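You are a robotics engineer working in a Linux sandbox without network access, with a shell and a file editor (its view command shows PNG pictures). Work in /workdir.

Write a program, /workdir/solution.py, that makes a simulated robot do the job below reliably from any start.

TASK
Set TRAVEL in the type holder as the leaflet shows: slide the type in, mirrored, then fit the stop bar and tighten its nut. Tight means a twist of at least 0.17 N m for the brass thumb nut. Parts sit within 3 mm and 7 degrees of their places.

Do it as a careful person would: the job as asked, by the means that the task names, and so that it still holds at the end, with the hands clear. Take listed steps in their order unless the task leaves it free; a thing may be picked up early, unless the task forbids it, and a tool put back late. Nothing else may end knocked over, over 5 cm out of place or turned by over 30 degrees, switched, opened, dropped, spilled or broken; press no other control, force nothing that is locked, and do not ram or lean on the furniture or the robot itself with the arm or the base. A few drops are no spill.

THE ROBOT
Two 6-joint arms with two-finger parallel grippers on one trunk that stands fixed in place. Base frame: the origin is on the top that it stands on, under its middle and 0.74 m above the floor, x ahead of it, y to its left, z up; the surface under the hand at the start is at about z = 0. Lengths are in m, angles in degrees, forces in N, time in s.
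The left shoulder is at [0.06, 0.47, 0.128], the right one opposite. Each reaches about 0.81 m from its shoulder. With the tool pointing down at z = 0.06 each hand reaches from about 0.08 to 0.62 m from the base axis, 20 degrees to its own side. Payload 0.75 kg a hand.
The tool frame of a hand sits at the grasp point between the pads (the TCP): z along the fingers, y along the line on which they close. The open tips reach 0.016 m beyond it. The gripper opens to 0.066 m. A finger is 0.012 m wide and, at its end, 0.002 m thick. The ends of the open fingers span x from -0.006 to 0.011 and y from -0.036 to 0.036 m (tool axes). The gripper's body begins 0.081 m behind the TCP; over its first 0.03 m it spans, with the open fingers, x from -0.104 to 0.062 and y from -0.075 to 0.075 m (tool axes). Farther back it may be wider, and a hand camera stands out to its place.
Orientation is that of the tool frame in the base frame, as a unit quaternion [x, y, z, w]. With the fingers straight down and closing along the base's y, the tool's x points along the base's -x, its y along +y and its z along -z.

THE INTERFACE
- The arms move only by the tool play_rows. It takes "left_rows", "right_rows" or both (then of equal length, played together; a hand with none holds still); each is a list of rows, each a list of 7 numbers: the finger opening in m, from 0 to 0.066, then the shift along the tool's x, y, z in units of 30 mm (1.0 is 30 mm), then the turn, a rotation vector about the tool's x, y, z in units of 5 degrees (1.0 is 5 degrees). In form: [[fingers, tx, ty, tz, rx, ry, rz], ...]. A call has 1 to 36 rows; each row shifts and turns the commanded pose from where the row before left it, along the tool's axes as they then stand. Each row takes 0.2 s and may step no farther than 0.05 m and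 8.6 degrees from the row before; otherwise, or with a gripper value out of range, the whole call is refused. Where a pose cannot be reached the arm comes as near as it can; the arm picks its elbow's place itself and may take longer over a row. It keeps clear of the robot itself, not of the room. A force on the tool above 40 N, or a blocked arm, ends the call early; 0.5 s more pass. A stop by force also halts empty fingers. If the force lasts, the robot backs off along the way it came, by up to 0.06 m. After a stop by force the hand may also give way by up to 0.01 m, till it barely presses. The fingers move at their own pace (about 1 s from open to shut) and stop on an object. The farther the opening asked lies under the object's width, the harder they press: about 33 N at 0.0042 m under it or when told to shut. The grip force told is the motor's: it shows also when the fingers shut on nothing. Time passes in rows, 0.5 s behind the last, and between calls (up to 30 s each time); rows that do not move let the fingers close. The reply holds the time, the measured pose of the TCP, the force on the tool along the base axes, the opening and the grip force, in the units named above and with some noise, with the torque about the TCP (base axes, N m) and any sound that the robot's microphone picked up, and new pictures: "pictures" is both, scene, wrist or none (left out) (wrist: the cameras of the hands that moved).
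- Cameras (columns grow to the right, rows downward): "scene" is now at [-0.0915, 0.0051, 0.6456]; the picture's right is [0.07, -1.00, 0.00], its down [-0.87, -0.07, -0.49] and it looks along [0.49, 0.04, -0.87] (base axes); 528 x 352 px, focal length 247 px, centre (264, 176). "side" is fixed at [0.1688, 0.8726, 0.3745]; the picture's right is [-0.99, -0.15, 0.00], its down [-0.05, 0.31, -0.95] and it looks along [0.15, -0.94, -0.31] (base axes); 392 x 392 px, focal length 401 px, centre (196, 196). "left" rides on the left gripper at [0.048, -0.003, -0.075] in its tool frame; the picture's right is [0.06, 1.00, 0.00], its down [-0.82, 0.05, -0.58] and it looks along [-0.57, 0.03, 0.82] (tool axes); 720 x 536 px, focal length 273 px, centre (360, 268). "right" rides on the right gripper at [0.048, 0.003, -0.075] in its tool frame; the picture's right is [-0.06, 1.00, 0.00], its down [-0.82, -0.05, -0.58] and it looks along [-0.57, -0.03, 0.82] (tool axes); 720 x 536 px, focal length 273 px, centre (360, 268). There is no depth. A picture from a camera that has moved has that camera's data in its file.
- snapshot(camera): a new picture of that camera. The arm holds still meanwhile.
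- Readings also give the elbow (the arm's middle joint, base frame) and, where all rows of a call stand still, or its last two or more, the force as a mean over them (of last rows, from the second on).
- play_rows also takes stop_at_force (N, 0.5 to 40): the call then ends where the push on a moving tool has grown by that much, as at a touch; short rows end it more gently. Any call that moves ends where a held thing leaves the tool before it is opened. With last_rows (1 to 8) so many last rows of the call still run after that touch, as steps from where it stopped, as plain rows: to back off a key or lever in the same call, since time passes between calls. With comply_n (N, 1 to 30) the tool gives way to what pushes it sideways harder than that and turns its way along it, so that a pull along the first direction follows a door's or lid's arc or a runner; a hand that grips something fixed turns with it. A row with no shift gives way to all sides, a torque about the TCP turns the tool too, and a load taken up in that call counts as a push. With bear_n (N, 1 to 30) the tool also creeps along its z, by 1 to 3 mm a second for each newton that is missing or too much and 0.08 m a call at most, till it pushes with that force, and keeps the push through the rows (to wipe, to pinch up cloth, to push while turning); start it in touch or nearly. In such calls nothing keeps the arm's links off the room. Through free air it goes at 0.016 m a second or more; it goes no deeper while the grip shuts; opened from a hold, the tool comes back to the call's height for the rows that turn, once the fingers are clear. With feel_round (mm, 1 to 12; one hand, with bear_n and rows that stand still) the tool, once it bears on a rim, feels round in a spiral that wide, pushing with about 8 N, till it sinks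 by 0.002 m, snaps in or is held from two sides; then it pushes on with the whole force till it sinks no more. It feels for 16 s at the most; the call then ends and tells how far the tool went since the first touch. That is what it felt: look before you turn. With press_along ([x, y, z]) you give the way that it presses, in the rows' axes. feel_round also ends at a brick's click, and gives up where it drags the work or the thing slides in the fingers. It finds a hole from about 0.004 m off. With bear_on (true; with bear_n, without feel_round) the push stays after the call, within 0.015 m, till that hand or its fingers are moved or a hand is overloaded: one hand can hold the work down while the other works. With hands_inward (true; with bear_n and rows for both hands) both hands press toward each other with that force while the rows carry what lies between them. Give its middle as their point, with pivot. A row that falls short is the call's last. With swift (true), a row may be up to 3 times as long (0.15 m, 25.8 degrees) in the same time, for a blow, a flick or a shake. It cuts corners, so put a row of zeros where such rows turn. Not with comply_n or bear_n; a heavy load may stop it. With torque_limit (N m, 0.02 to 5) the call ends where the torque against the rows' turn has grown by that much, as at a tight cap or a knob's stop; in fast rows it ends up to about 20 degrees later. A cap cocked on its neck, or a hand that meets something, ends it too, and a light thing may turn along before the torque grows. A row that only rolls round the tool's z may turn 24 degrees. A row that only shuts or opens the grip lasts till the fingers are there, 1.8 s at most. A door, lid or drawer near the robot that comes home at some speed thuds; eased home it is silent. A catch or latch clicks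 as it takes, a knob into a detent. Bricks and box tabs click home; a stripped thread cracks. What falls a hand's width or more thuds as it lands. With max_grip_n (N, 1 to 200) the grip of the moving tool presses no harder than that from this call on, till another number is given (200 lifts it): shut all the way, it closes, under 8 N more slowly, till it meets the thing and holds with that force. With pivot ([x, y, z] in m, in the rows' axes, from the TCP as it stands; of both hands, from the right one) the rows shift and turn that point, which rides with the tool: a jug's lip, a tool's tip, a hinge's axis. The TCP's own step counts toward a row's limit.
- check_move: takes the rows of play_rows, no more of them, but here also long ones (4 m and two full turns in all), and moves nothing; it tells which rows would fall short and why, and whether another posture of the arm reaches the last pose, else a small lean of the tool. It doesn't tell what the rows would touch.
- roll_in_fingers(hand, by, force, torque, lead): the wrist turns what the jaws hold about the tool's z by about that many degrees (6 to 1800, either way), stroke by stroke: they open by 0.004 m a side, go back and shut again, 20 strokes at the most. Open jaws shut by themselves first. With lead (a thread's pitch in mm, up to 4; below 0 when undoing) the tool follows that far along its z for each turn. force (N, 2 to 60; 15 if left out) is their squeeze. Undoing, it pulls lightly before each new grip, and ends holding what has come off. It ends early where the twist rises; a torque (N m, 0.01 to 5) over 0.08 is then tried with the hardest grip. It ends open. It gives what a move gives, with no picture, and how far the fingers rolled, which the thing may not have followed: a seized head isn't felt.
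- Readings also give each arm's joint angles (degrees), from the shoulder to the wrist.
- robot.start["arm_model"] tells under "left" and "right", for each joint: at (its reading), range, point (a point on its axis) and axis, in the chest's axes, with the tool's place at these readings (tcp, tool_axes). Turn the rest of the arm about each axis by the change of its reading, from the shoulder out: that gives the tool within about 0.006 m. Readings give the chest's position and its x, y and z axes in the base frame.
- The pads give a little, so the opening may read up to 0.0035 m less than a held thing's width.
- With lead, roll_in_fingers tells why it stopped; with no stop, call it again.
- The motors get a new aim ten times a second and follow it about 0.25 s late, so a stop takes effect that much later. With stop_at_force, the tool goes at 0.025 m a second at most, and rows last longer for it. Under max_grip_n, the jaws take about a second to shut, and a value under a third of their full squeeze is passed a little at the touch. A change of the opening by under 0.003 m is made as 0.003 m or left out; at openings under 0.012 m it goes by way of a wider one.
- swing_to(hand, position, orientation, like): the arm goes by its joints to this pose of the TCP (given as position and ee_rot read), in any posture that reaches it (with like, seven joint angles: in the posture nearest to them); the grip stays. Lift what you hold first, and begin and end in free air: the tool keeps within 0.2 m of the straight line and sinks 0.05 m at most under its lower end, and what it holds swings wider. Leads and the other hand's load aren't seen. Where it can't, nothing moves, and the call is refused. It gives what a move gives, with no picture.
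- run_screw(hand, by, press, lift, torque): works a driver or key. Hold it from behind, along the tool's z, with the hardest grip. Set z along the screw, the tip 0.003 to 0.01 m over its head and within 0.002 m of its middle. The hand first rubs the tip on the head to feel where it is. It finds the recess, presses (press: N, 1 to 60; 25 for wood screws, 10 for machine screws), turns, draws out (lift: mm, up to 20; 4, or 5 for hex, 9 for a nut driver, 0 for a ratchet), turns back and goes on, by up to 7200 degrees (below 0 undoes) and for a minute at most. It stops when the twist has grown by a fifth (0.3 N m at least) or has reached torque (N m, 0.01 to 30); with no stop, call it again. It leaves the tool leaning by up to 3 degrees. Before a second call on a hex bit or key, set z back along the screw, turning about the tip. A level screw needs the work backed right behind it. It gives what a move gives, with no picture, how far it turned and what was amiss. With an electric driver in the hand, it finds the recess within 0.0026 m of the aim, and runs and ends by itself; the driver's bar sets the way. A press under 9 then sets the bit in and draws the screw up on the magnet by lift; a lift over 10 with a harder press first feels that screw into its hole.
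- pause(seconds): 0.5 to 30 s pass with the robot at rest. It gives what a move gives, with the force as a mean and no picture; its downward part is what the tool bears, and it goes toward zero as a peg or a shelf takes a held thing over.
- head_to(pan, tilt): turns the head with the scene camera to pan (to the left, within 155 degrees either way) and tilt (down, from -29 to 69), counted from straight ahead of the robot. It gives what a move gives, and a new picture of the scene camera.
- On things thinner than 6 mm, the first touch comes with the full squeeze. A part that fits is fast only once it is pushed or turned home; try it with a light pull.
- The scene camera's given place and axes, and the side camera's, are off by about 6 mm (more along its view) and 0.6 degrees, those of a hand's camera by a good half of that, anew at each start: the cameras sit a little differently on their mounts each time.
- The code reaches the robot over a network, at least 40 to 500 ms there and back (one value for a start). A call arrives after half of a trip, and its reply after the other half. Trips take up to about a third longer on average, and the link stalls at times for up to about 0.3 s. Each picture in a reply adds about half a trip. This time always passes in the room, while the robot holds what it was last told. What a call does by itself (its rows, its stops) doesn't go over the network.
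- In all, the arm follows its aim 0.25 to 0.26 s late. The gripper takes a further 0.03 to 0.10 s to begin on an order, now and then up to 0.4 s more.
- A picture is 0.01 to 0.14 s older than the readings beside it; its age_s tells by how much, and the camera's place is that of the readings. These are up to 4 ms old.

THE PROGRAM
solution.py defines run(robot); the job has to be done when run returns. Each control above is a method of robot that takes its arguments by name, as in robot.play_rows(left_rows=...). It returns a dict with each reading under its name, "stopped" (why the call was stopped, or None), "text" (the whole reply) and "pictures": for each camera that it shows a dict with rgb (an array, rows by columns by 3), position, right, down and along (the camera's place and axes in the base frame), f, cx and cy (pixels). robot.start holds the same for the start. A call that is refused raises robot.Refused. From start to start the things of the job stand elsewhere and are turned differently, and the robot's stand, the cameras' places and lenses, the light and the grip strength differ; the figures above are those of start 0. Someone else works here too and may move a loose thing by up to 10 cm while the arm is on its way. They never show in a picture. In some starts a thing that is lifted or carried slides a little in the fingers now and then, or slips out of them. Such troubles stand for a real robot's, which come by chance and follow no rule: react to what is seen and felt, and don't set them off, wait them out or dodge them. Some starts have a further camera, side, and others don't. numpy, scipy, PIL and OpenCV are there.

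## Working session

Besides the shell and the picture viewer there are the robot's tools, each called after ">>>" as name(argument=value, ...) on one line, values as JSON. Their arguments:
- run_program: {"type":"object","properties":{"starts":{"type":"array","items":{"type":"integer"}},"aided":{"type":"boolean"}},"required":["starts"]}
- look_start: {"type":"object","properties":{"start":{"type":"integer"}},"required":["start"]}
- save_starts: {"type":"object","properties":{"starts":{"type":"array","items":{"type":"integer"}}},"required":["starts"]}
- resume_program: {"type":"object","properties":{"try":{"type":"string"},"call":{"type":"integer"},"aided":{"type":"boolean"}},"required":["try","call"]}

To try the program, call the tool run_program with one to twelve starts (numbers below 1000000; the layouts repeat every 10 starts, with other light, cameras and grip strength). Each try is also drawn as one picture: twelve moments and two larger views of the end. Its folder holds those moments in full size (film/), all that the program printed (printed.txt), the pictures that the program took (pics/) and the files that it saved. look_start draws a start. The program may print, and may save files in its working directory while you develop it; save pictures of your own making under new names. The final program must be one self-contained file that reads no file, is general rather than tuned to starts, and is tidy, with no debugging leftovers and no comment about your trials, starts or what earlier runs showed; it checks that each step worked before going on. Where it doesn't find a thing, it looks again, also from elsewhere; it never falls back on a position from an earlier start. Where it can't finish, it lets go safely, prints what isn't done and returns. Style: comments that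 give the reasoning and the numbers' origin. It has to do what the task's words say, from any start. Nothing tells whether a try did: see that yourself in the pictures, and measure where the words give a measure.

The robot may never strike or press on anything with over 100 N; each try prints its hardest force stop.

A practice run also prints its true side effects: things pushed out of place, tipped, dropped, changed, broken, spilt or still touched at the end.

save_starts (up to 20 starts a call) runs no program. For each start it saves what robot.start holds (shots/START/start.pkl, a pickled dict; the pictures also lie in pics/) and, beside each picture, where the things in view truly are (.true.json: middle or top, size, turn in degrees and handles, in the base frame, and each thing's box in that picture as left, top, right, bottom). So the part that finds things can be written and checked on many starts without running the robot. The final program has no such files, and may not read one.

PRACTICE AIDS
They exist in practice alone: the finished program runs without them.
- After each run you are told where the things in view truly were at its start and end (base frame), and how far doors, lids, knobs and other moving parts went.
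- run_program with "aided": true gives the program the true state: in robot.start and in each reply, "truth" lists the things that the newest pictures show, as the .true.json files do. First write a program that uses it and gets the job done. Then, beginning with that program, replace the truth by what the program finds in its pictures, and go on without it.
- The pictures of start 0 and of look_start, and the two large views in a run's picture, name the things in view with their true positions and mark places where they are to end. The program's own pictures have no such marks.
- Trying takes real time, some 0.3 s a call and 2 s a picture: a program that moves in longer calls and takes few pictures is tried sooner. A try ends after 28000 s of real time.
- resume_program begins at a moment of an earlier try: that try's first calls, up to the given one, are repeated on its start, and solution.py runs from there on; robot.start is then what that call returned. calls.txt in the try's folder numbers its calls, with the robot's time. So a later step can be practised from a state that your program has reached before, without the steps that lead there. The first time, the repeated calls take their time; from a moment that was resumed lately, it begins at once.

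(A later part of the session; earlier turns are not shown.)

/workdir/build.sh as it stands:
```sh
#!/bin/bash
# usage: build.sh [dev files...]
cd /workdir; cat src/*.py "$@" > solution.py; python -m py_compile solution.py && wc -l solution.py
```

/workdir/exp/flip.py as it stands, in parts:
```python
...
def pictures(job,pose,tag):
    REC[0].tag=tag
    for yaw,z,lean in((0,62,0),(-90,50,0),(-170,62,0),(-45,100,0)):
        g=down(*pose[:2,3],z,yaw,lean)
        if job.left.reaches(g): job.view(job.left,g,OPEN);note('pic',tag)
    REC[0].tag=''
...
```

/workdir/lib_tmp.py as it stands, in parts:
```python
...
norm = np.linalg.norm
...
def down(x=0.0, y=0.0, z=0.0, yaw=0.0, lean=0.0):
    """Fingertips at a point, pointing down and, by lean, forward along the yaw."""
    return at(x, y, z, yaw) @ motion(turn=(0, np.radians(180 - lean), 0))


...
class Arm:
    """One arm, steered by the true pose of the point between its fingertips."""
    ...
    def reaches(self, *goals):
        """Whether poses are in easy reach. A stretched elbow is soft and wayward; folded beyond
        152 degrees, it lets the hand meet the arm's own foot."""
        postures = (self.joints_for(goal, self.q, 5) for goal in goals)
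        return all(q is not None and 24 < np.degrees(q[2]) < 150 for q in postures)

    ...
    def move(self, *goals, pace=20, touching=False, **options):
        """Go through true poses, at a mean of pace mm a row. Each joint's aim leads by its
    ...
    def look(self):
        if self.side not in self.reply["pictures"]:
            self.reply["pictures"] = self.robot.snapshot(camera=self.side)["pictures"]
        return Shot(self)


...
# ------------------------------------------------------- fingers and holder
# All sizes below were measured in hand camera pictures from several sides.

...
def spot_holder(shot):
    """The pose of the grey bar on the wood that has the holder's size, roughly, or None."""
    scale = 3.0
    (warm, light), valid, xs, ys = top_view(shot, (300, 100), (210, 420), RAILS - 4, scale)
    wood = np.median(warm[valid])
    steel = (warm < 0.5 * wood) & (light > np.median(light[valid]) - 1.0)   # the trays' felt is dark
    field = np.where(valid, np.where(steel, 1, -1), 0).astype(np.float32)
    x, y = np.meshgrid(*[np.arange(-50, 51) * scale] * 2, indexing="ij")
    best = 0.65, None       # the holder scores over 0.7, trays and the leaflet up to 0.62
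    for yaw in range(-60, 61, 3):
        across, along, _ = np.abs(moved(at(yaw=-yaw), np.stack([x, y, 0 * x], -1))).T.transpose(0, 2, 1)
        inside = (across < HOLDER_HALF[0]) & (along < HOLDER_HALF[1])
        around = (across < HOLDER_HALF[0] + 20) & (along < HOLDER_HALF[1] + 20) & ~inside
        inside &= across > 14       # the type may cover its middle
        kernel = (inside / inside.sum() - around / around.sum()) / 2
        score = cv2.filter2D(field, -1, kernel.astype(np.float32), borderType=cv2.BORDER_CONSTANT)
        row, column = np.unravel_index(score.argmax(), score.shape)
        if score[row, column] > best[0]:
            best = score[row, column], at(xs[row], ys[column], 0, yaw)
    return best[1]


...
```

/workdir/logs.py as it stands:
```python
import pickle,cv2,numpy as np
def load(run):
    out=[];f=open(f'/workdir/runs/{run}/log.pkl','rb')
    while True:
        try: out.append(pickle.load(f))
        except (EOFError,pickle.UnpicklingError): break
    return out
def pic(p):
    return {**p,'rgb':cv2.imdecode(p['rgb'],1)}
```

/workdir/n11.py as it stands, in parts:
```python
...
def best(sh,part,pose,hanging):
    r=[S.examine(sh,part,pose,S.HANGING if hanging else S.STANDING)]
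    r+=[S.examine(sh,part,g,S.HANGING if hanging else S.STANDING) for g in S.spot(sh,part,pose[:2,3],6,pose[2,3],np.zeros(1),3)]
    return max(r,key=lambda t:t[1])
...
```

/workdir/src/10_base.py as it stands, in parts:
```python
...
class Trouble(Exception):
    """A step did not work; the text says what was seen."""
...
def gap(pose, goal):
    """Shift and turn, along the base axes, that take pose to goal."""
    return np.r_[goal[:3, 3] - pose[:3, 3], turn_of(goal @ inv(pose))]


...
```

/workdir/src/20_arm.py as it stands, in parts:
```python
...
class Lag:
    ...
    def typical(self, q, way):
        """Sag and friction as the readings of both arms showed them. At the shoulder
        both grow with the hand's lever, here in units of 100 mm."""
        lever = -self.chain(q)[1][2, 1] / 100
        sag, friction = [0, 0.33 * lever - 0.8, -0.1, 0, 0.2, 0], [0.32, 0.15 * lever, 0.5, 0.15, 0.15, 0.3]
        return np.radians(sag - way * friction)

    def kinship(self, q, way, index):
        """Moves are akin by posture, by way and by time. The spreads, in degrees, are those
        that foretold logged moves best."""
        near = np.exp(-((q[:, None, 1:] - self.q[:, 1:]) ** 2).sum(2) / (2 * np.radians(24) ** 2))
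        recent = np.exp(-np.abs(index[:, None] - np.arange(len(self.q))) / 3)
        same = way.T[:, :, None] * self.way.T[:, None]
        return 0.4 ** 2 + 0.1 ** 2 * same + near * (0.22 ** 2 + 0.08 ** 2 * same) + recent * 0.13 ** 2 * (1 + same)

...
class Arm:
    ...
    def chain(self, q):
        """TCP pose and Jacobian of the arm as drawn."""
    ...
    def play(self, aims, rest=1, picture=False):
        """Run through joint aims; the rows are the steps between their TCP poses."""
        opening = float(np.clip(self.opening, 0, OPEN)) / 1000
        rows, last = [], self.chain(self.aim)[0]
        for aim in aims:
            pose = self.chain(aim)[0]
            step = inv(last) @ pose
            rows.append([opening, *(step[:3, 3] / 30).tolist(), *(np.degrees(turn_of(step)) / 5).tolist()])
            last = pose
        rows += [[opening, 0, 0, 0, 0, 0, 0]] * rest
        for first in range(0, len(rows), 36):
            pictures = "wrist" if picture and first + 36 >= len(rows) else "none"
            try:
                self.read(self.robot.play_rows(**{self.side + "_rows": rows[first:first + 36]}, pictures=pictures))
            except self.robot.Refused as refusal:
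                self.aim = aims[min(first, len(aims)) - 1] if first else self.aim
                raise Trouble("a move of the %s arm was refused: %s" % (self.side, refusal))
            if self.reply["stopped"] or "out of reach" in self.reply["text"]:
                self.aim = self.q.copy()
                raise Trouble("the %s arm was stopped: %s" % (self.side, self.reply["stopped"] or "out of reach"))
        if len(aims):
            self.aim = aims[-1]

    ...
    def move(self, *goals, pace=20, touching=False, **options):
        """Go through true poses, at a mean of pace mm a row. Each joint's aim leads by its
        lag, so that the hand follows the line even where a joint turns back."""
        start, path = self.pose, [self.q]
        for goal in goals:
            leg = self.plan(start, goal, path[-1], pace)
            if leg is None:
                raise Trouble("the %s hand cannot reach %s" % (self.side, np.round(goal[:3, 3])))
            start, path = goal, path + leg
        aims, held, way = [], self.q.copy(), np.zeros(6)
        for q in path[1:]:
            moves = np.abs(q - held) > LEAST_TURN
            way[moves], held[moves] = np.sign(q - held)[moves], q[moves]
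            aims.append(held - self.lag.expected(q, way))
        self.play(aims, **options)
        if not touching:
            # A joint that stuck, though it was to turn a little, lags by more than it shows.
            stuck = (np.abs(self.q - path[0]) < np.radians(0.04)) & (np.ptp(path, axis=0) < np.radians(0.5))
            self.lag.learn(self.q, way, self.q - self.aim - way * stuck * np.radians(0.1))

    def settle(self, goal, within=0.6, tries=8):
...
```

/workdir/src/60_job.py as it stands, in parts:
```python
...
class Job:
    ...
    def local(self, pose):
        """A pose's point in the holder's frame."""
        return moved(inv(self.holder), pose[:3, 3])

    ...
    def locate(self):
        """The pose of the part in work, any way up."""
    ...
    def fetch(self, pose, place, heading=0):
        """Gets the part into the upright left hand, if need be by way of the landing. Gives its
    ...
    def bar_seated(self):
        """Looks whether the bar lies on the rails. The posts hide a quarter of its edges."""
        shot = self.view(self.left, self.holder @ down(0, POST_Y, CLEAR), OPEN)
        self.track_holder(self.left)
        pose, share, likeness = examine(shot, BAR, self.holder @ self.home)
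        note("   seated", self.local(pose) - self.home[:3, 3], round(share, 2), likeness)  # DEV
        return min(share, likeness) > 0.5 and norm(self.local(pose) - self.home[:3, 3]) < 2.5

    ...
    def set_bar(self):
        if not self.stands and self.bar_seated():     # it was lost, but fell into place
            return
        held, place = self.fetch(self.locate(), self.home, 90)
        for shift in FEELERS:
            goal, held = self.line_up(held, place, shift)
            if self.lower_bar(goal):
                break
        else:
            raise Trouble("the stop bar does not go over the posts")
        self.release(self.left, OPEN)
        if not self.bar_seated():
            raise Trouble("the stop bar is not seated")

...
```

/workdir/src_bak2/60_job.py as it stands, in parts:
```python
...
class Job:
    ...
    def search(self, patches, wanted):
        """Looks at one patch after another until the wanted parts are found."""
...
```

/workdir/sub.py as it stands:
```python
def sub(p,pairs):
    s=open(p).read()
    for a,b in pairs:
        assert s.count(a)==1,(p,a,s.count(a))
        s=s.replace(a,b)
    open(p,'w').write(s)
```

View /workdir/v/a.png

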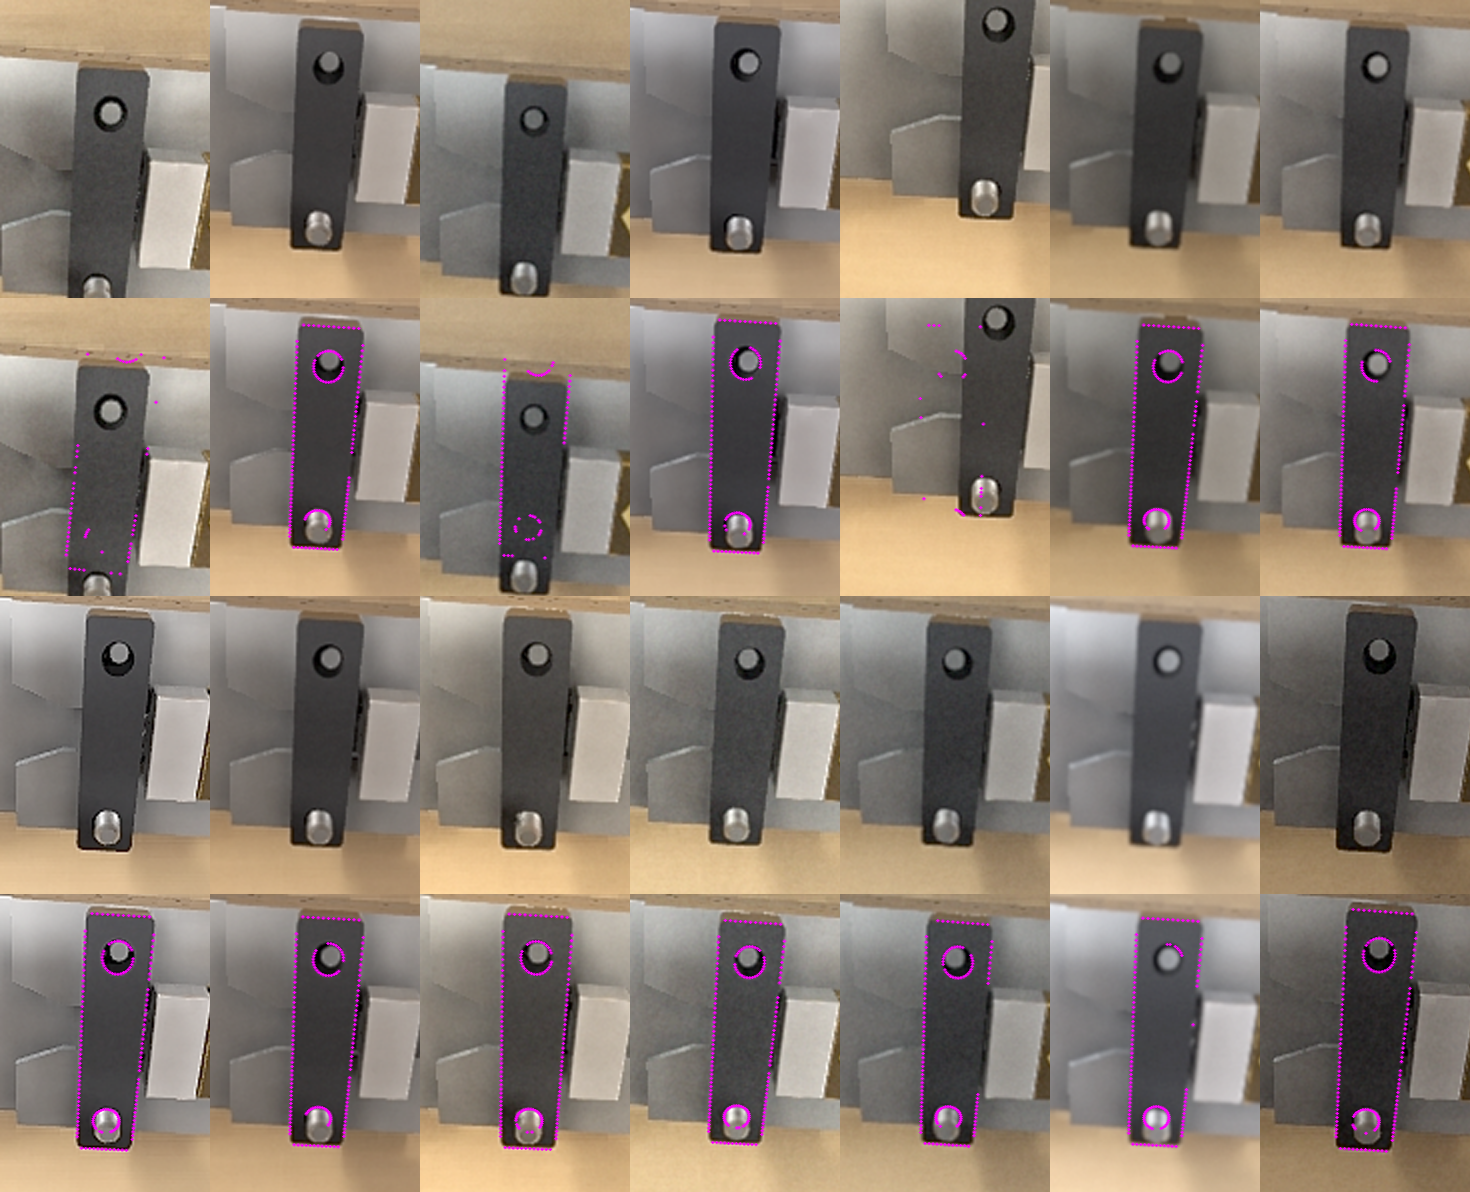

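```bash
cd /workdir && cat sub.py && python - <<'E'
from sub import sub
sub('src/60_job.py',[('''        """Looks whether the bar lies on the rails. The posts hide a quarter of its edges."""''','''        """Looks whether the bar lies on the rails. The posts and the spacer blot out up to half of its edges."""'''),
('''        return min(share, likeness) > 0.5 and norm(self.local(pose) - self.home[:3, 3]) < 2.5''','''        x, y, z = self.local(pose) - self.home[:3, 3]
        return min(share, likeness) > 0.4 and max(abs(x), abs(y), z) < 2.5''')])
E
ls start0/pics shots/0 2>/dev/null; cat start0/pics/000_scene.json | head -40; cat shots/0/pics/*scene*.true.json 2>/dev/null | head -c 2500
```

```text
def sub(p,pairs):
    s=open(p).read()
    for a,b in pairs:
        assert s.count(a)==1,(p,a,s.count(a))
        s=s.replace(a,b)
    open(p,'w').write(s)
shots/0:
pics
start.pkl

start0/pics:
000_left.json
000_left.png
000_right.json
000_right.png
000_scene.json
000_scene.png
000_side.json
000_side.png
{"position": [-0.0915, 0.0051, 0.6456], "right": [0.0746, -0.9972, 0.0], "down": [-0.8701, -0.0651, -0.4886], "along": [0.4872, 0.0364, -0.8725], "f": 246.7, "cx": 264.0, "cy": 176.0, "age_s": 0.045}{"time_s": 0.0, "things": [{"name": "brass diamond ornament", "centre": [0.302, 0.373, 0.014], "size": [0.014, 0.024, 0.021], "yaw": -85.0, "tilt": 0, "foot_top_z": [0.004, 0.025], "box": [147, 150, 155, 159]}, {"name": "brass l letter", "centre": [0.219, -0.066, 0.014], "size": [0.015, 0.024, 0.021], "yaw": -88.0, "tilt": 0, "foot_top_z": [0.004, 0.025], "box": [292, 186, 298, 196]}, {"name": "brass e letter", "centre": [0.306, 0.323, 0.014], "size": [0.016, 0.024, 0.021], "yaw": -85.0, "tilt": 0, "foot_top_z": [0.004, 0.025], "box": [164, 150, 172, 159]}, {"name": "brass v letter",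 "centre": [0.236, 0.368, 0.014], "size": [0.019, 0.024, 0.021], "yaw": -85.0, "tilt": 0, "foot_top_z": [0.004, 0.025], "box": [141, 169, 151, 178]}, {"name": "brass a letter", "centre": [0.163, -0.068, 0.014], "size": [0.02, 0.024, 0.021], "yaw": -88.0, "tilt": 0, "foot_top_z": [0.004, 0.025], "box": [291, 205, 300, 215]}, {"name": "brass r letter", "centre": [0.372, 0.329, 0.014], "size": [0.018, 0.024, 0.021], "yaw": -85.0, "tilt": 0, "foot_top_z": [0.004, 0.025], "box": [168, 133, 176, 142]}, {"name": "brass t letter", "centre": [0.368, 0.379, 0.014], "size": [0.017, 0.024, 0.021], "yaw": -85.0, "tilt": 0, "foot_top_z": [0.004, 0.025], "box": [152, 133, 160, 142]}, {"name": "brass diamond ornament", "centre": [0.275, -0.064, 0.014], "size": [0.014, 0.024, 0.021], "yaw": -88.0, "tilt": 0, "foot_top_z": [0.004, 0.025], "box": [292, 169, 298, 178]}, {"name": "blank type spacer", "centre": [0.165, -0.118, 0.014], "size": [0.012, 0.024, 0.019], "yaw": -88.0, "tilt": 0, "foot_top_z": [0.004, 0.023], "box": [311, 206, 317, 216]}, {"name": "black stop bar", "centre": [0.338, -0.086, 0.009], "size": [0.014, 0.054, 0.01], "yaw": 2.0, "tilt": 0, "foot_top_z": [0.004, 0.014], "box": [294, 155, 312, 161]}, {"name": "brass thumb nut", "centre": [0.281, -0.113, 0.012], "size": [0.025, 0.024, 0.015], "yaw": -178.0, "tilt": 0, "foot_top_z": [0.004, 0.019], "box": [308, 170, 317, 178]}, {"name": "terrazzo candle base", "centre": [0.33, -0.495, 0.064], "size": [0.23, 0.066, 0.128], "yaw": -90.0, "tilt": 0, "foot_top_z": [0.0, 0.128], "box": [399, 147, 484, 184]}, {"name": "candle holder leaflet", "centre": [0.605, -0.495, 0.133], "size": [0.42, 0.193, 0.265], "yaw": -90.0, "tilt": 0, "foot_top_z": [0.0, 0.265], "box": [356, 15, 528, 131]}, {"name": "teal drum bead", "centre": [0.374, -0.315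, 0.02], "size": [0.03, 0.029, 0.024], "yaw": -90.0, "tilt": 0, "foot_top_z": [0.008, 0.032], "box": [37
```

View /workdir/start0/pics/000_left.png

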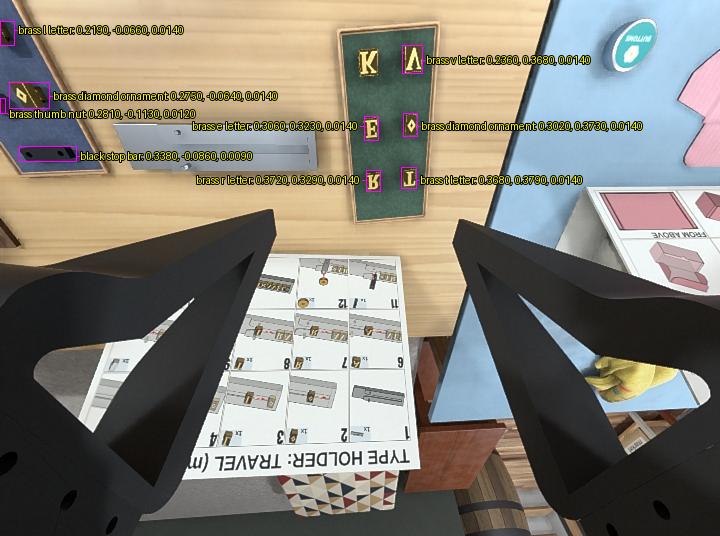

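```bash
cd /workdir && ls -t v | tail -40 | tr '\n' ' '; ls runs | head -8; ls runs/001*/pics 2>/dev/null | head -30
```

```text
a.png b.png scenes.png 002_start4
003_start0
004_start0
004_start14
005_start8
006_start28
007_start3
008_start3
```

```bash
cd /workdir && cat > exp/leaf.py <<'E'

def run(robot):
    arm=Arm(robot,"left")
    k=0
    for pose in (down(330,200,200,0,35),down(370,140,170,0,50),down(370,60,170,0,50),down(390,200,130,0,55),down(390,100,130,0,55)):
        if not arm.reaches(pose): print('no',pose[:3,3]);continue
        arm.move(pose,picture=True);cv2.imwrite('leaf%d.png'%k,arm.look().rgb[...,::-1]);k+=1
E
cat > exp/nonote.py <<'E'

def note(*a): pass
E
ls runs/002_start4 runs/002_start4/pics | head -30; python - <<'E'
import json,glob
for f in sorted(glob.glob('shots/[0-9]/pics/*.true.json')):
    for t in json.load(open(f))['things']:
        if 'leaflet' in t['name'] and 'type' in t['name']: print(f,t)
E
```

```text
runs/002_start4:
pics

runs/002_start4/pics:
000_left.json
000_left.png
000_right.json
000_right.png
000_scene.json
000_scene.png
000_side.json
000_side.png
```

```bash
cd /workdir && cat > exp/leaf.py <<'E'

def run(robot):
    arm=Arm(robot,"left")
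    k=0
    for pose in (down(330,200,200,0,45),down(400,230,150,0,70),down(400,140,150,0,70),down(400,60,150,0,70),down(420,230,80,0,65),down(420,140,80,0,65),down(420,60,80,0,65)):
        try: arm.move(pose,picture=True)
        except Trouble as t: print(t);continue
        cv2.imwrite('leaf%d.png'%k,arm.look().rgb[::-1,::-1,::-1]);k+=1
E
./build.sh exp/nonote.py exp/leaf.py
```

```text
1643 solution.py
```

>>> run_program(starts=[30], aided=true)

```text
start 30: the program ran to its end; ended at 12 s after 7 calls; force stops 0; side effects: none; picture: runs/030_start30/film.png
truly, at the start (base frame, m): brass diamond ornament middle [0.302, 0.373, 0.014], turned -85.0 degrees; brass l letter middle [0.219, -0.066, 0.014], turned -88.0 degrees; brass e letter middle [0.306, 0.323, 0.014], turned -85.0 degrees; brass v letter middle [0.236, 0.368, 0.014], turned -85.0 degrees; brass a letter middle [0.163, -0.068, 0.014], turned -88.0 degrees; brass r letter middle [0.372, 0.329, 0.014], turned -85.0 degrees; brass t letter middle [0.368, 0.378, 0.014], turned -85.0 degrees; brass diamond ornament middle [0.275, -0.064, 0.014], turned -88.0 degrees; blank type spacer middle [0.165, -0.118, 0.014], turned -88.0 degrees; black stop bar middle [0.338, -0.086, 0.009], turned 2.0 degrees; brass thumb nut middle [0.281, -0.113, 0.012], turned -178.0 degrees; blue type tray middle [0.249, -0.09, 0.004], turned -88.0 degrees; brass p letter middle [0.221, -0.116, 0.014], turned -88.0 degrees; steel type holder middle [0.33, 0.132, 0.02], turned -90.0 degrees; teal drum bead middle [0.302, -0.243, 0.02], turned -90.0 degrees; pink saucer bead middle [0.23, -0.243, 0.016], turned -90.0 degrees
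truly, at the end (base frame, m): brass diamond ornament middle [0.302, 0.373, 0.014], turned -85.0 degrees; brass l letter middle [0.219, -0.066, 0.014], turned -88.0 degrees; brass e letter middle [0.306, 0.323, 0.014], turned -85.0 degrees; brass v letter middle [0.236, 0.368, 0.014], turned -85.0 degrees; brass a letter middle [0.163, -0.068, 0.014], turned -88.0 degrees; brass r letter middle [0.372, 0.329, 0.014], turned -85.0 degrees; brass t letter middle [0.368, 0.378, 0.014], turned -85.0 degrees; brass diamond ornament middle [0.275, -0.064, 0.014], turned -88.0 degrees; blank type spacer middle [0.165, -0.118, 0.014], turned -88.0 degrees; black stop bar middle [0.338, -0.086, 0.009], turned 2.0 degrees; brass thumb nut middle [0.281, -0.113, 0.012], turned -178.0 degrees; steel type holder middle [0.33, 0.132, 0.02], turned -90.0 degrees; type setting leaflet middle [0.592, 0.167, 0.133], turned -93.0 degrees; blue type tray middle [0.249, -0.09, 0.004], turned -88.0 degrees; brass p letter middle [0.221, -0.116, 0.014], turned -88.0 degrees; green type tray middle [0.323, 0.35, 0.004], turned -85.0 degrees
the left arm was stopped: out of reach
a move of the left arm was refused: row 1 steps farther than a row can; nothing moved
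```

```bash
cd /workdir && ls runs/030_start30; cat runs/030_start30/calls.txt | cut -c1-300; python - <<'E'
import cv2,glob,numpy as np
fs=sorted(glob.glob('runs/030_start30/leaf*.png'))
ims=[cv2.resize(cv2.imread(f)[200:536,60:660],None,fx=1.5,fy=1.5,interpolation=cv2.INTER_CUBIC) for f in fs[:4]]
ims+=[0*ims[0]]*(-len(ims)%2)
cv2.imwrite('v/a.png',np.vstack([np.hstack(ims[i:i+2]) for i in range(0,len(ims),2)]))
E
```

```text
calls.txt
film
film.png
leaf0.png
leaf1.png
leaf2.png
leaf3.png
leaf4.png
pics
printed.txt
solution.py
1 3.0 s play_rows
2 5.2 s play_rows
3 7.1 s play_rows
4 8.8 s play_rows
5 9.8 s play_rows
6 11.7 s play_rows
```

View /workdir/v/a.png

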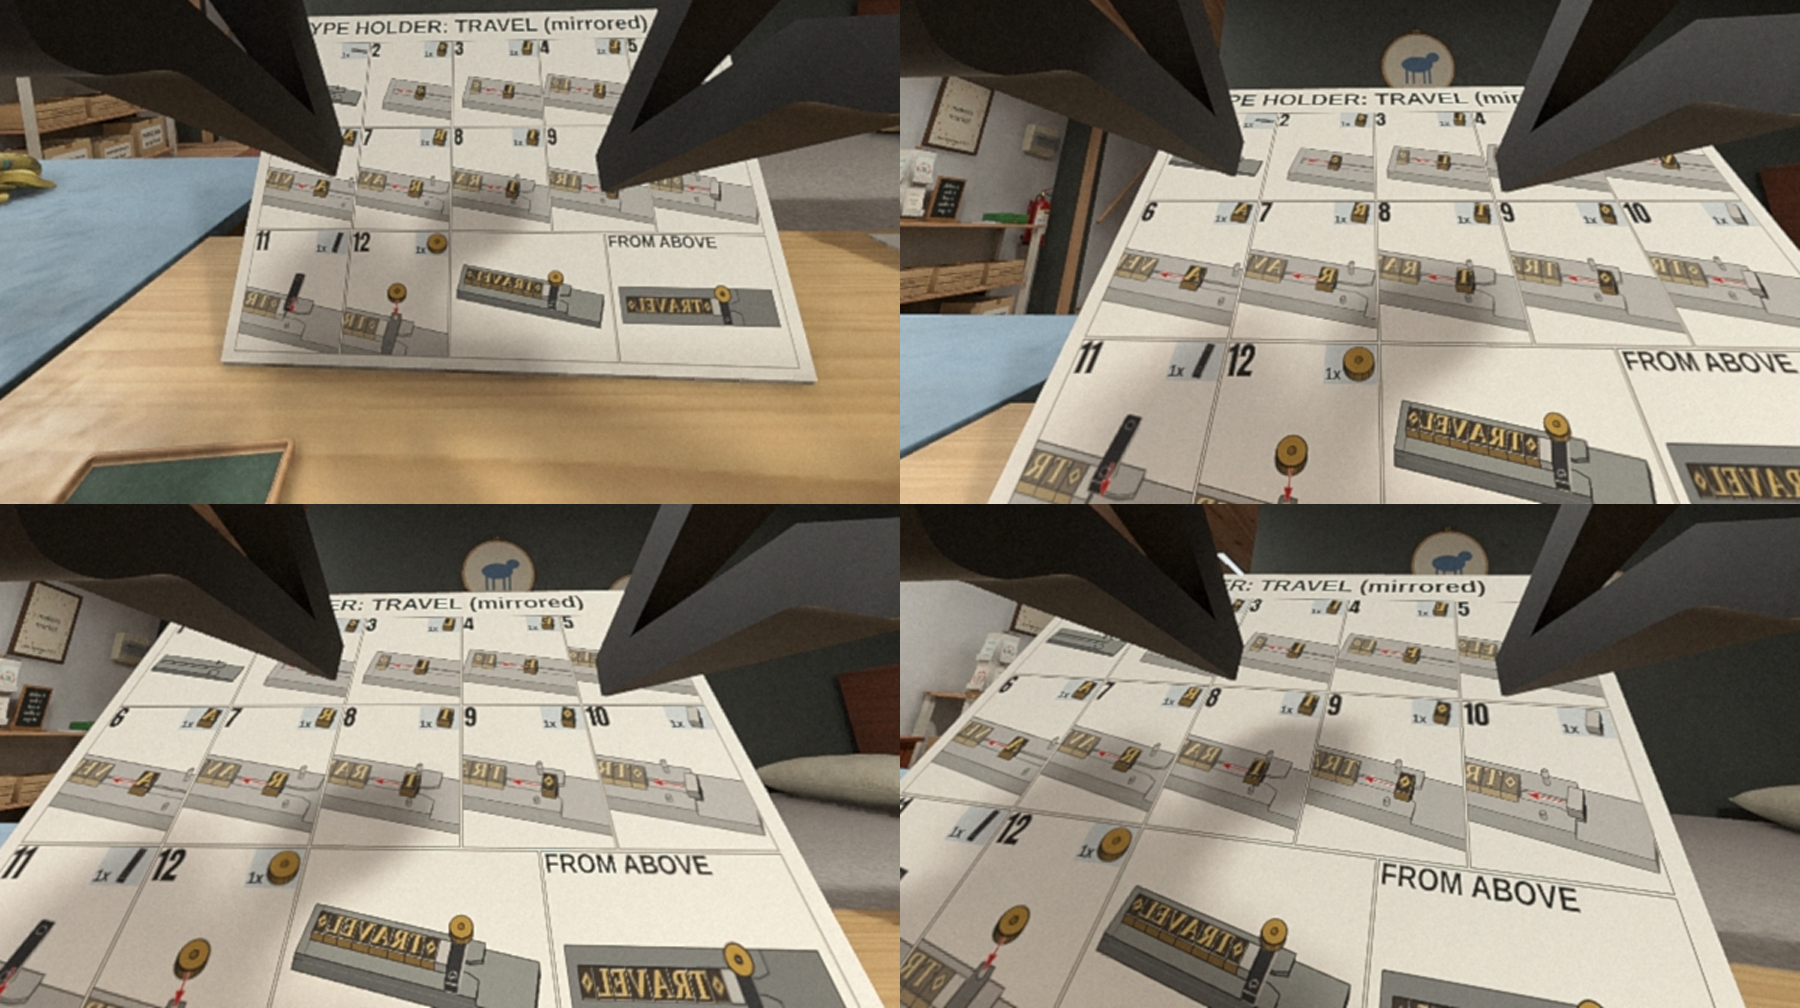

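```bash
cd /workdir && python - <<'E'
from logs import *
import cv2,numpy as np
L=load('029_start101');has=[i for i,(n,k,o,t) in enumerate(L) if o.get('pictures')][-3:]
ims=[cv2.resize(pic(L[i][2]['pictures']['left'])['rgb'][40:300,160:560][::-1,::-1,::-1],None,fx=1.5,fy=1.5,interpolation=cv2.INTER_CUBIC) for i in has]
cv2.imwrite('v/a.png',np.hstack(ims))
import re,glob
from collections import Counter
c=Counter()
for r in glob.glob('runs/029*'):
    for n,k,o,t in load(r.split('/')[1]):
        for l in o.get('text','').split('\n'):
            if re.search('sound|click|thud|crack|heard|reach',l): c[re.sub(r'[\d.]+','#',l)[:150]]+=1
print(c)
E
```

```text
Counter()
```

View /workdir/v/a.png

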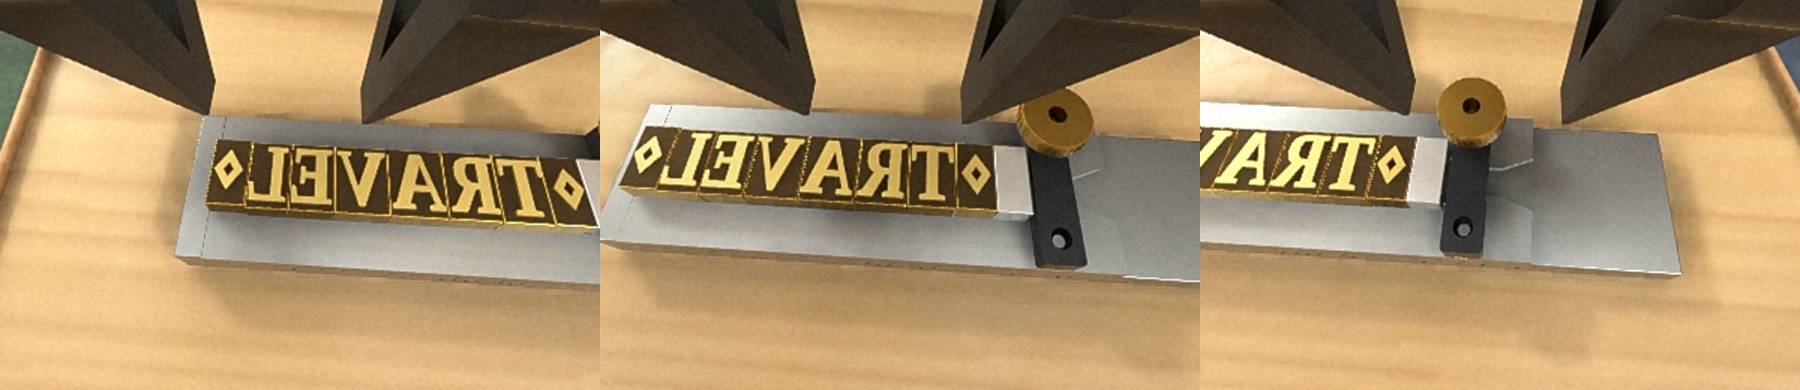

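```bash
cd /workdir && cat > exp/leaf.py <<'E'

import pickle
np.set_printoptions(precision=2,suppress=True,linewidth=200,legacy='1.25')
class Spy:
    def __init__(s,r): s.r=r;s.start=r.start;s.Refused=r.Refused
    def play_rows(s,**k):
        try: return s.r.play_rows(**k)
        except s.r.Refused: print(np.array(k['left_rows'])[:4]);raise
def run(robot):
    arm=Arm(Spy(robot),"left")
    for pose in (down(330,200,200,0,45),down(400,230,150,0,70),down(400,140,150,0,70),down(400,60,150,0,70),down(420,230,80,0,65),down(420,140,80,0,65),down(420,60,80,0,65)):
        try: arm.move(pose)
        except Trouble as t: print(t,arm.reply['text'][:330])
        print(arm.pose[:3,3],np.degrees(arm.q),arm.reply['left_joint angles'])
E
./build.sh exp/nonote.py exp/leaf.py
```

```text
1649 solution.py
```

>>> run_program(starts=[30], aided=true)

```text
start 30: the program ran to its end; ended at 11 s after 7 calls; force stops 0; side effects: none; picture: runs/031_start30/film.png
truly, at the start (base frame, m): brass diamond ornament middle [0.302, 0.373, 0.014], turned -85.0 degrees; brass l letter middle [0.219, -0.066, 0.014], turned -88.0 degrees; brass e letter middle [0.306, 0.323, 0.014], turned -85.0 degrees; brass v letter middle [0.236, 0.368, 0.014], turned -85.0 degrees; brass a letter middle [0.163, -0.068, 0.014], turned -88.0 degrees; brass r letter middle [0.372, 0.329, 0.014], turned -85.0 degrees; brass t letter middle [0.368, 0.378, 0.014], turned -85.0 degrees; brass diamond ornament middle [0.275, -0.064, 0.014], turned -88.0 degrees; blank type spacer middle [0.165, -0.118, 0.014], turned -88.0 degrees; black stop bar middle [0.338, -0.086, 0.009], turned 2.0 degrees; brass thumb nut middle [0.281, -0.113, 0.012], turned -178.0 degrees; blue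 type tray middle [0.249, -0.09, 0.004], turned -88.0 degrees; brass p letter middle [0.221, -0.116, 0.014], turned -88.0 degrees; steel type holder middle [0.33, 0.132, 0.02], turned -90.0 degrees; teal drum bead middle [0.302, -0.243, 0.02], turned -90.0 degrees; pink saucer bead middle [0.23, -0.243, 0.016], turned -90.0 degrees
truly, at the end (base frame, m): brass diamond ornament middle [0.302, 0.373, 0.014], turned -85.0 degrees; brass l letter middle [0.219, -0.066, 0.014], turned -88.0 degrees; brass e letter middle [0.306, 0.323, 0.014], turned -85.0 degrees; brass v letter middle [0.236, 0.368, 0.014], turned -85.0 degrees; brass a letter middle [0.163, -0.068, 0.014], turned -88.0 degrees; brass r letter middle [0.372, 0.329, 0.014], turned -85.0 degrees; brass t letter middle [0.368, 0.378, 0.014], turned -85.0 degrees; brass diamond ornament middle [0.275, -0.064, 0.014], turned -88.0 degrees; blank type spacer middle [0.165, -0.118, 0.014], turned -88.0 degrees; black stop bar middle [0.338, -0.086, 0.009], turned 2.0 degrees; brass thumb nut middle [0.281, -0.113, 0.012], turned -178.0 degrees; steel type holder middle [0.33, 0.132, 0.02], turned -90.0 degrees; type setting leaflet middle [0.592, 0.167, 0.133], turned -93.0 degrees; blue type tray middle [0.249, -0.09, 0.004], turned -88.0 degrees; brass p letter middle [0.221, -0.116, 0.014], turned -88.0 degrees; green type tray middle [0.323, 0.35, 0.004], turned -85.0 degrees
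[328.7  202.08 198.27] [ 66.24 -10.3  115.92 -46.96  62.53  84.17] [66.2, -10.3, 0.0, 115.9, -46.9, 62.5, 84.2]
[399.7  229.64 151.1 ] [ 60.05  -1.03 133.08 -94.25  54.56 128.36] [60.1, -1.0, 0.0, 133.1, -94.3, 54.6, 128.4]
[399.24 139.16 149.76] [ 67.49  12.12 115.46 -86.66  60.63 122.27] [67.5, 12.1, 0.0, 115.5, -86.7, 60.7, 122.4]
[426.61  94.36 147.35] [ 67.03  22.87  97.87 -79.33  64.97 118.89] [67.0, 22.8, 0.0, 98.0, -79.4, 64.9, 119.0]
the left arm was stopped: out of reach time: 9.4
left_position: [0.4129, 0.0931, 0.1561]
left_ee_rot: [-0.068, 0.822, 0.009, 0.566]
left_contact_force: [0.6, 15.6, -1.8]
left_wrist_torque: [-2.35, 0.0, -1.57]
left_width: 0.066
left_grip_force: 0.0
left_joint angles: [67.0, 22.8, 0.0, 98.0, -79.4, 64.9, 118.9]
left_elbow: [0.127, 0.3121, 0.3809]
left hand out of reach
[426.71  94.26 147.55] [ 67.03  22.87  97.82 -79.31  64.98 118.84] [67.0, 22.8, 0.0, 98.0, -79.4, 64.9, 118.9]
[402.13 110.45  91.14] [ 66.53  19.33 114.91 -91.41  52.72 125.96] [66.5, 19.3, 0.0, 115.0, -91.4, 52.7, 126.0]
[[ 0.07  0.24 -1.66 -0.53  0.87 -0.1   1.03]
 [ 0.07  0.03 -1.19  0.16 -0.2   0.04 -0.11]
 [ 0.07  0.01 -0.57  0.07 -0.12  0.01 -0.08]
 [ 0.07  0.    0.    0.    0.    0.    0.  ]]
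a move of the left arm was refused: row 1 steps farther than a row can; nothing moved time: 11.3
left_position: [0.3888, 0.1117, 0.1004]
left_ee_rot: [0.06, 0.837, -0.017, 0.544]
left_contact_force: [0.6, -2.5, -1.2]
left_wrist_torque: [0.01, 0.02, 0.08]
left_width: 0.066
left_grip_force: 0.0
left_joint angles: [66.5, 19.3, 0.0, 115.0, -91.4, 52.7, 126.0]
left_elbow: [0.1219, 0.3281, 0.391]
right_position: [0.286
[402.13 110.45  91.14] [ 66.53  19.33 114.91 -91.41  52.72 125.96] [66.5, 19.3, 0.0, 115.0, -91.4, 52.7, 126.0]
```

```bash
cd /workdir && python - <<'E'
import pickle,numpy as np,json,glob
from logs import *
np.set_printoptions(precision=2,suppress=True,linewidth=200)
for s in range(20):
    o=pickle.load(open(f'shots/{s}/start.pkl','rb'))
    T={}
    for f in glob.glob(f'shots/{s}/pics/*.true.json'):
        for t in json.load(open(f))['things']: T[t['name']]=t
    print(s,np.array(o['left_position']),np.array(o['right_position']),np.array(o['left_ee_rot']),np.array(o['right_ee_rot']),[(T[k]['centre'][:2],T[k]['yaw']) for k in ('black stop bar','steel type holder') if k in T])
for r in ('029_start30','029_start33','029_start38','029_start101'):
    o=pickle.load(open(f'runs/{r}/log.pkl','rb'))[2];print(r,np.array(o['left_position']),np.array(o['right_position']))
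E
```

```text
0 [0.3  0.29 0.33] [ 0.39 -0.47  0.2 ] [ 0.    1.    0.01 -0.01] [-0.    1.    0.   -0.01] [([0.338, -0.086], 2.0)]
1 [0.29 0.34 0.28] [ 0.39 -0.47  0.2 ] [ 0.    1.    0.   -0.01] [-0.    1.   -0.   -0.01] [([0.414, -0.063], 7.0)]
2 [0.3  0.35 0.28] [ 0.39 -0.47  0.2 ] [ 0.    1.    0.   -0.01] [-0.    1.   -0.   -0.01] [([0.406, -0.062], -13.0)]
3 [0.28 0.31 0.3 ] [ 0.39 -0.47  0.2 ] [ 0.    1.    0.01 -0.01] [-0.    1.   -0.   -0.01] [([0.351, -0.019], -1.0)]
4 [0.34 0.29 0.28] [ 0.35 -0.04  0.21] [ 0.    1.    0.01 -0.01] [-0.    1.   -0.01 -0.01] [([0.42, -0.101], 2.0), ([0.33, 0.132], -90.0)]
5 [0.34 0.43 0.31] [0.29 0.   0.21] [ 0.    1.    0.   -0.01] [-0.    1.   -0.01 -0.01] [([0.337, -0.082], 3.0), ([0.33, 0.132], -90.0)]
6 [0.36 0.43 0.29] [ 0.39 -0.47  0.2 ] [ 0.    1.    0.   -0.01] [ 0.    1.   -0.   -0.01] [([0.331, -0.022], 19.0)]
7 [0.33 0.41 0.34] [ 0.4  -0.47  0.2 ] [ 0.    1.    0.   -0.01] [-0.    1.   -0.   -0.01] [([0.383, -0.081], 4.0)]
8 [0.3  0.45 0.24] [0.29 0.   0.21] [ 0.    1.    0.   -0.01] [-0.    1.   -0.01 -0.  ] [([0.347, -0.041], 4.0)]
9 [0.33 0.45 0.33] [0.29 0.01 0.21] [ 0.    1.    0.   -0.01] [-0.    1.   -0.01 -0.01] [([0.409, -0.044], 7.0), ([0.33, 0.182], -90.0)]
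10 [0.34 0.35 0.27] [ 0.29 -0.01  0.21] [ 0.    1.    0.   -0.01] [-0.01  1.   -0.01 -0.01] [([0.338, -0.086], 2.0), ([0.33, 0.132], -90.0)]
11 [0.29 0.43 0.31] [0.29 0.01 0.21] [ 0.    1.    0.   -0.01] [-0.    1.   -0.01 -0.  ] [([0.414, -0.063], 7.0), ([0.33, 0.182], -90.0)]
12 [0.27 0.37 0.3 ] [ 0.39 -0.47  0.2 ] [ 0.    1.    0.   -0.01] [-0.    1.   -0.   -0.01] [([0.406, -0.062], -13.0)]
13 [0.3  0.43 0.34] [0.29 0.   0.21] [ 0.    1.    0.   -0.01] [-0.    1.   -0.01 -0.01] [([0.351, -0.019], -1.0)]
14 [0.4  0.43 0.26] [ 0.35 -0.03  0.21] [ 0.    1.    0.   -0.01] [-0.01  1.   -0.01 -0.01] [([0.42, -0.101], 2.0), ([0.33, 0.132], -90.0)]
15 [0.34 0.47 0.26] [ 0.39 -0.47  0.2 ] [ 0.    1.   -0.   -0.01] [-0.    1.    0.   -0.01] [([0.337, -0.082], 3.0)]
16 [0.36 0.44 0.3 ] [ 0.39 -0.47  0.2 ] [ 0.    1.    0.   -0.01] [ 0.    1.   -0.   -0.01] [([0.331, -0.022], 19.0)]
17 [0.28 0.39 0.27] [ 0.39 -0.47  0.2 ] [ 0.    1.    0.   -0.01] [-0.    1.   -0.   -0.01] [([0.383, -0.081], 4.0)]
18 [0.28 0.43 0.34] [0.29 0.01 0.21] [ 0.    1.    0.   -0.01] [-0.    1.   -0.01 -0.01] [([0.347, -0.041], 4.0), ([0.33, 0.182], -90.0)]
19 [0.31 0.49 0.24] [ 0.4  -0.47  0.2 ] [-0.    1.    0.   -0.01] [-0.    1.    0.   -0.01] [([0.409, -0.043], 7.0)]
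029_start30 [0.31 0.32 0.34] [ 0.29 -0.01  0.21]
029_start33 [0.29 0.38 0.26] [ 0.4  -0.47  0.2 ]
029_start38 [0.39 0.43 0.24] [ 0.39 -0.47  0.2 ]
029_start101 [0.25 0.37 0.31] [ 0.39 -0.47  0.2 ]
```

```bash
cd /workdir && rm -rf src_bak3 && cp -r src src_bak3 && python - <<'E'
from sub import sub
sub('src/10_base.py',[('import cv2\nimport numpy','''"""Sets TRAVEL in the type holder, fits the stop bar and tightens its thumb nut.

The arms' readings are off by some millimetres and degrees, which is more than the channel
allows. So each arm is first calibrated on pictures of the holder, and every part and the holder
are then measured anew with the hand's camera, by laying models of their edges on its pictures.

Each type is stood on the landing at the holder's open end, slid into the channel and pushed home.
The right hand only passes on what the left cannot reach. The bar is lowered over its two posts,
and the nut is turned until the wrist's torque shows that it is tight. A step that fails is tried
again from a fresh look; a part that has been moved or has fallen is sought and stood up again.
"""
import cv2
import numpy''')])
sub('src/20_arm.py',[
('''        """Sag and friction as the readings of both arms showed them. At the shoulder
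        both grow with the hand's lever, here in units of 100 mm."""''',
'''        """Sag and friction of these joints, in degrees, measured as the reading less the aim.
        At the shoulder both grow with the hand's lever, here in units of 100 mm."""'''),
('''        """Moves are akin by posture, by way and by time. The spreads, in degrees, are those
        that foretold logged moves best."""''',
'''        """Moves are akin by posture, by way and by time. The spreads, in degrees, are
        fitted to the same measurements."""'''),
('''        rows, last = [], self.chain(self.aim)[0]
        for aim in aims:
''','''        rows, last = [], self.chain(self.aim)[0]
        if len(aims):       # the aim of a hand that is held up may be several rows away from it
            jump = gap(last, self.chain(aims[0])[0])
            count = int(max(norm(jump[:3]) / 45, np.degrees(norm(jump[3:])) / 8.3)) + 1
            aims = [*np.linspace(self.aim, aims[0], count + 1)[1:], *aims[1:]]
        for aim in aims:
'''),
('''        if not touching:
''','''        if not touching:
            if norm(gap(self.pose, goals[-1])[:3]) > 8: note("      miss", gap(self.pose, goals[-1])[:3], self.pose[:3, 3])  # DEV
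            if norm(gap(self.pose, goals[-1])[:3]) > 25:    # in free air it lags by 10 mm or so at most
                raise Trouble("something holds up the %s arm" % self.side)
''')])
sub('src/30_edges.py',[
('''    best = 0.65, None       # the holder scores over 0.7, trays and the leaflet up to 0.62''',
 '''    best = 0.65, None       # a perfect match gives 1; a tray or the leaflet gives up to 0.6'''),
('''# All sizes below were measured in hand camera pictures from several sides.''',
 '''# All sizes from here on are measured in hand camera pictures from several sides.''')])
sub('src/60_job.py',[
('''self.fetch(self.locate(), self.home, 90)''','''self.fetch(self.locate(), self.home, -90)'''),
])
E
grep -n "DEV" src/*.py | cut -c1-150; awk 'length>120 && !/# DEV/ {print FILENAME": "FNR": "length}' src/*.py
```

```text
src/20_arm.py:209:            if norm(gap(self.pose, goals[-1])[:3]) > 8: note("      miss", gap(self.pose, goals[-1])[:3], self.pose[:3, 3])  # DEV
src/20_arm.py:223:        if _ == tries - 1: note("      settle", _, gap(self.pose, goal)[:3], np.degrees(gap(self.pose, goal)[3:]))  # DEV
src/50_parts.py:178:    note("      track", part.name, (inv(pose) @ seen)[:3, 3], np.degrees(turn_of(inv(pose) @ seen)), round(share, 2))  # DEV
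src/55_fallen.py:58:    note("      face", part.name, len(sights), pose[:3, 3], round(tilt_of(pose), 1), np.array(quality)[:, 0])  # DEV
src/55_fallen.py:97:        note("      lump", points[-1], round(score.max(), 2))  # DEV
src/55_fallen.py:148:    note("      costs", [round(cost(t)) for t in tries])  # DEV
src/60_job.py:142:        note("cal", arm.side, holder[:2, 3], round(yaw_of(holder), 2), np.array(shares[:len(sights)]), np.array(shares[len(sights):]
src/60_job.py:155:        note("      holder", numbers[:2], round(np.degrees(numbers[5]), 2), round(share, 2), count)  # DEV
src/60_job.py:197:                if self.poses[k] is not None: note("found", THINGS[k].name, self.poses[k][:3, 3], round(yaw_of(self.poses[k])))  # D
src/60_job.py:254:        note("   inspect", len(shots), middle_of(part, pose), round(tilt_of(pose)), round(overlap, 2))  # DEV
src/60_job.py:318:            note("   look", arm.side, part.name, gap(before, pose)[:3], round(yaw_of(pose) - yaw_of(before), 1), round(found[0][0], 
src/60_job.py:327:        note("   width", round(arm.width - width, 1), arm.reply[arm.side + "_grip_force"])  # DEV
src/60_job.py:357:        note("   down", gap(arm.pose, goal)[:3])  # DEV
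src/60_job.py:400:        note("   rearrange", arm.side, len(ways), round(tilt), round(turn), grip[:3, 3], round(yaw_of(grip)), round(180 - tilt_of(gr
src/60_job.py:407:        note("   gripped", round(arm.width, 1), gap(arm.pose, grip)[:3])  # DEV
src/60_job.py:453:            if norm(gap(arm.pose, goal)[:3]) > 2.5: note("      slide", y, gap(arm.pose, goal)[:3])  # DEV
src/60_job.py:476:            note("   push", over, round(short, 2), gap(arm.pose, pusher(home))[:3], arm.reply["left_contact_force"])  # DEV
src/60_job.py:513:        note("   seated", self.local(pose) - self.home[:3, 3], round(share, 2), likeness)  # DEV
src/60_job.py:523:            note("   bar", height, gap(arm.pose, step)[:3], arm.reply["left_contact_force"])  # DEV
src/60_job.py:549:            note("   nut down", gap(arm.pose, goal)[:3], arm.reply["left_contact_force"])  # DEV
src/60_job.py:552:            note("   nut rolled", low[2, 3] - goal[2, 3], arm.reply["left_contact_force"], arm.reply["stopped"])  # DEV
src/60_job.py:554:            note("   nut pull", arm.pose[2, 3] - low[2, 3], arm.pose[2, 3] - goal[2, 3], arm.reply["left_contact_force"])  # DEV
src/60_job.py:590:        note("   stroke", round(height, 1), turn, round(idle, 2), round(best, 2), arm.width, self.local(arm.pose), np.int32(100 * np
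src/60_job.py:605:            note("   seen", round(seen, 1))  # DEV
src/60_job.py:631:                note("   TROUBLE", trouble, self.busy.side, self.busy.pose[:3, 3], self.busy.width, self.busy.reply["text"][:300])  
src/60_job.py:641:            note("   final", part.name, self.local(pose) - home[:3, 3], round(share, 2))  # DEV
src/60_job.py:654:            note("==", self.part.name)  # DEVTraceback (most recent call last):
  File "<stdin>", line 39, in <module>
  File "/workdir/sub.py", line 4, in sub
    assert s.count(a)==1,(p,a,s.count(a))
           ^^^^^^^^^^^^^
AssertionError: ('src/30_edges.py', '    best = 0.65, None       # the holder scores over 0.7, trays and the leaflet up to 0.62', 0)
```

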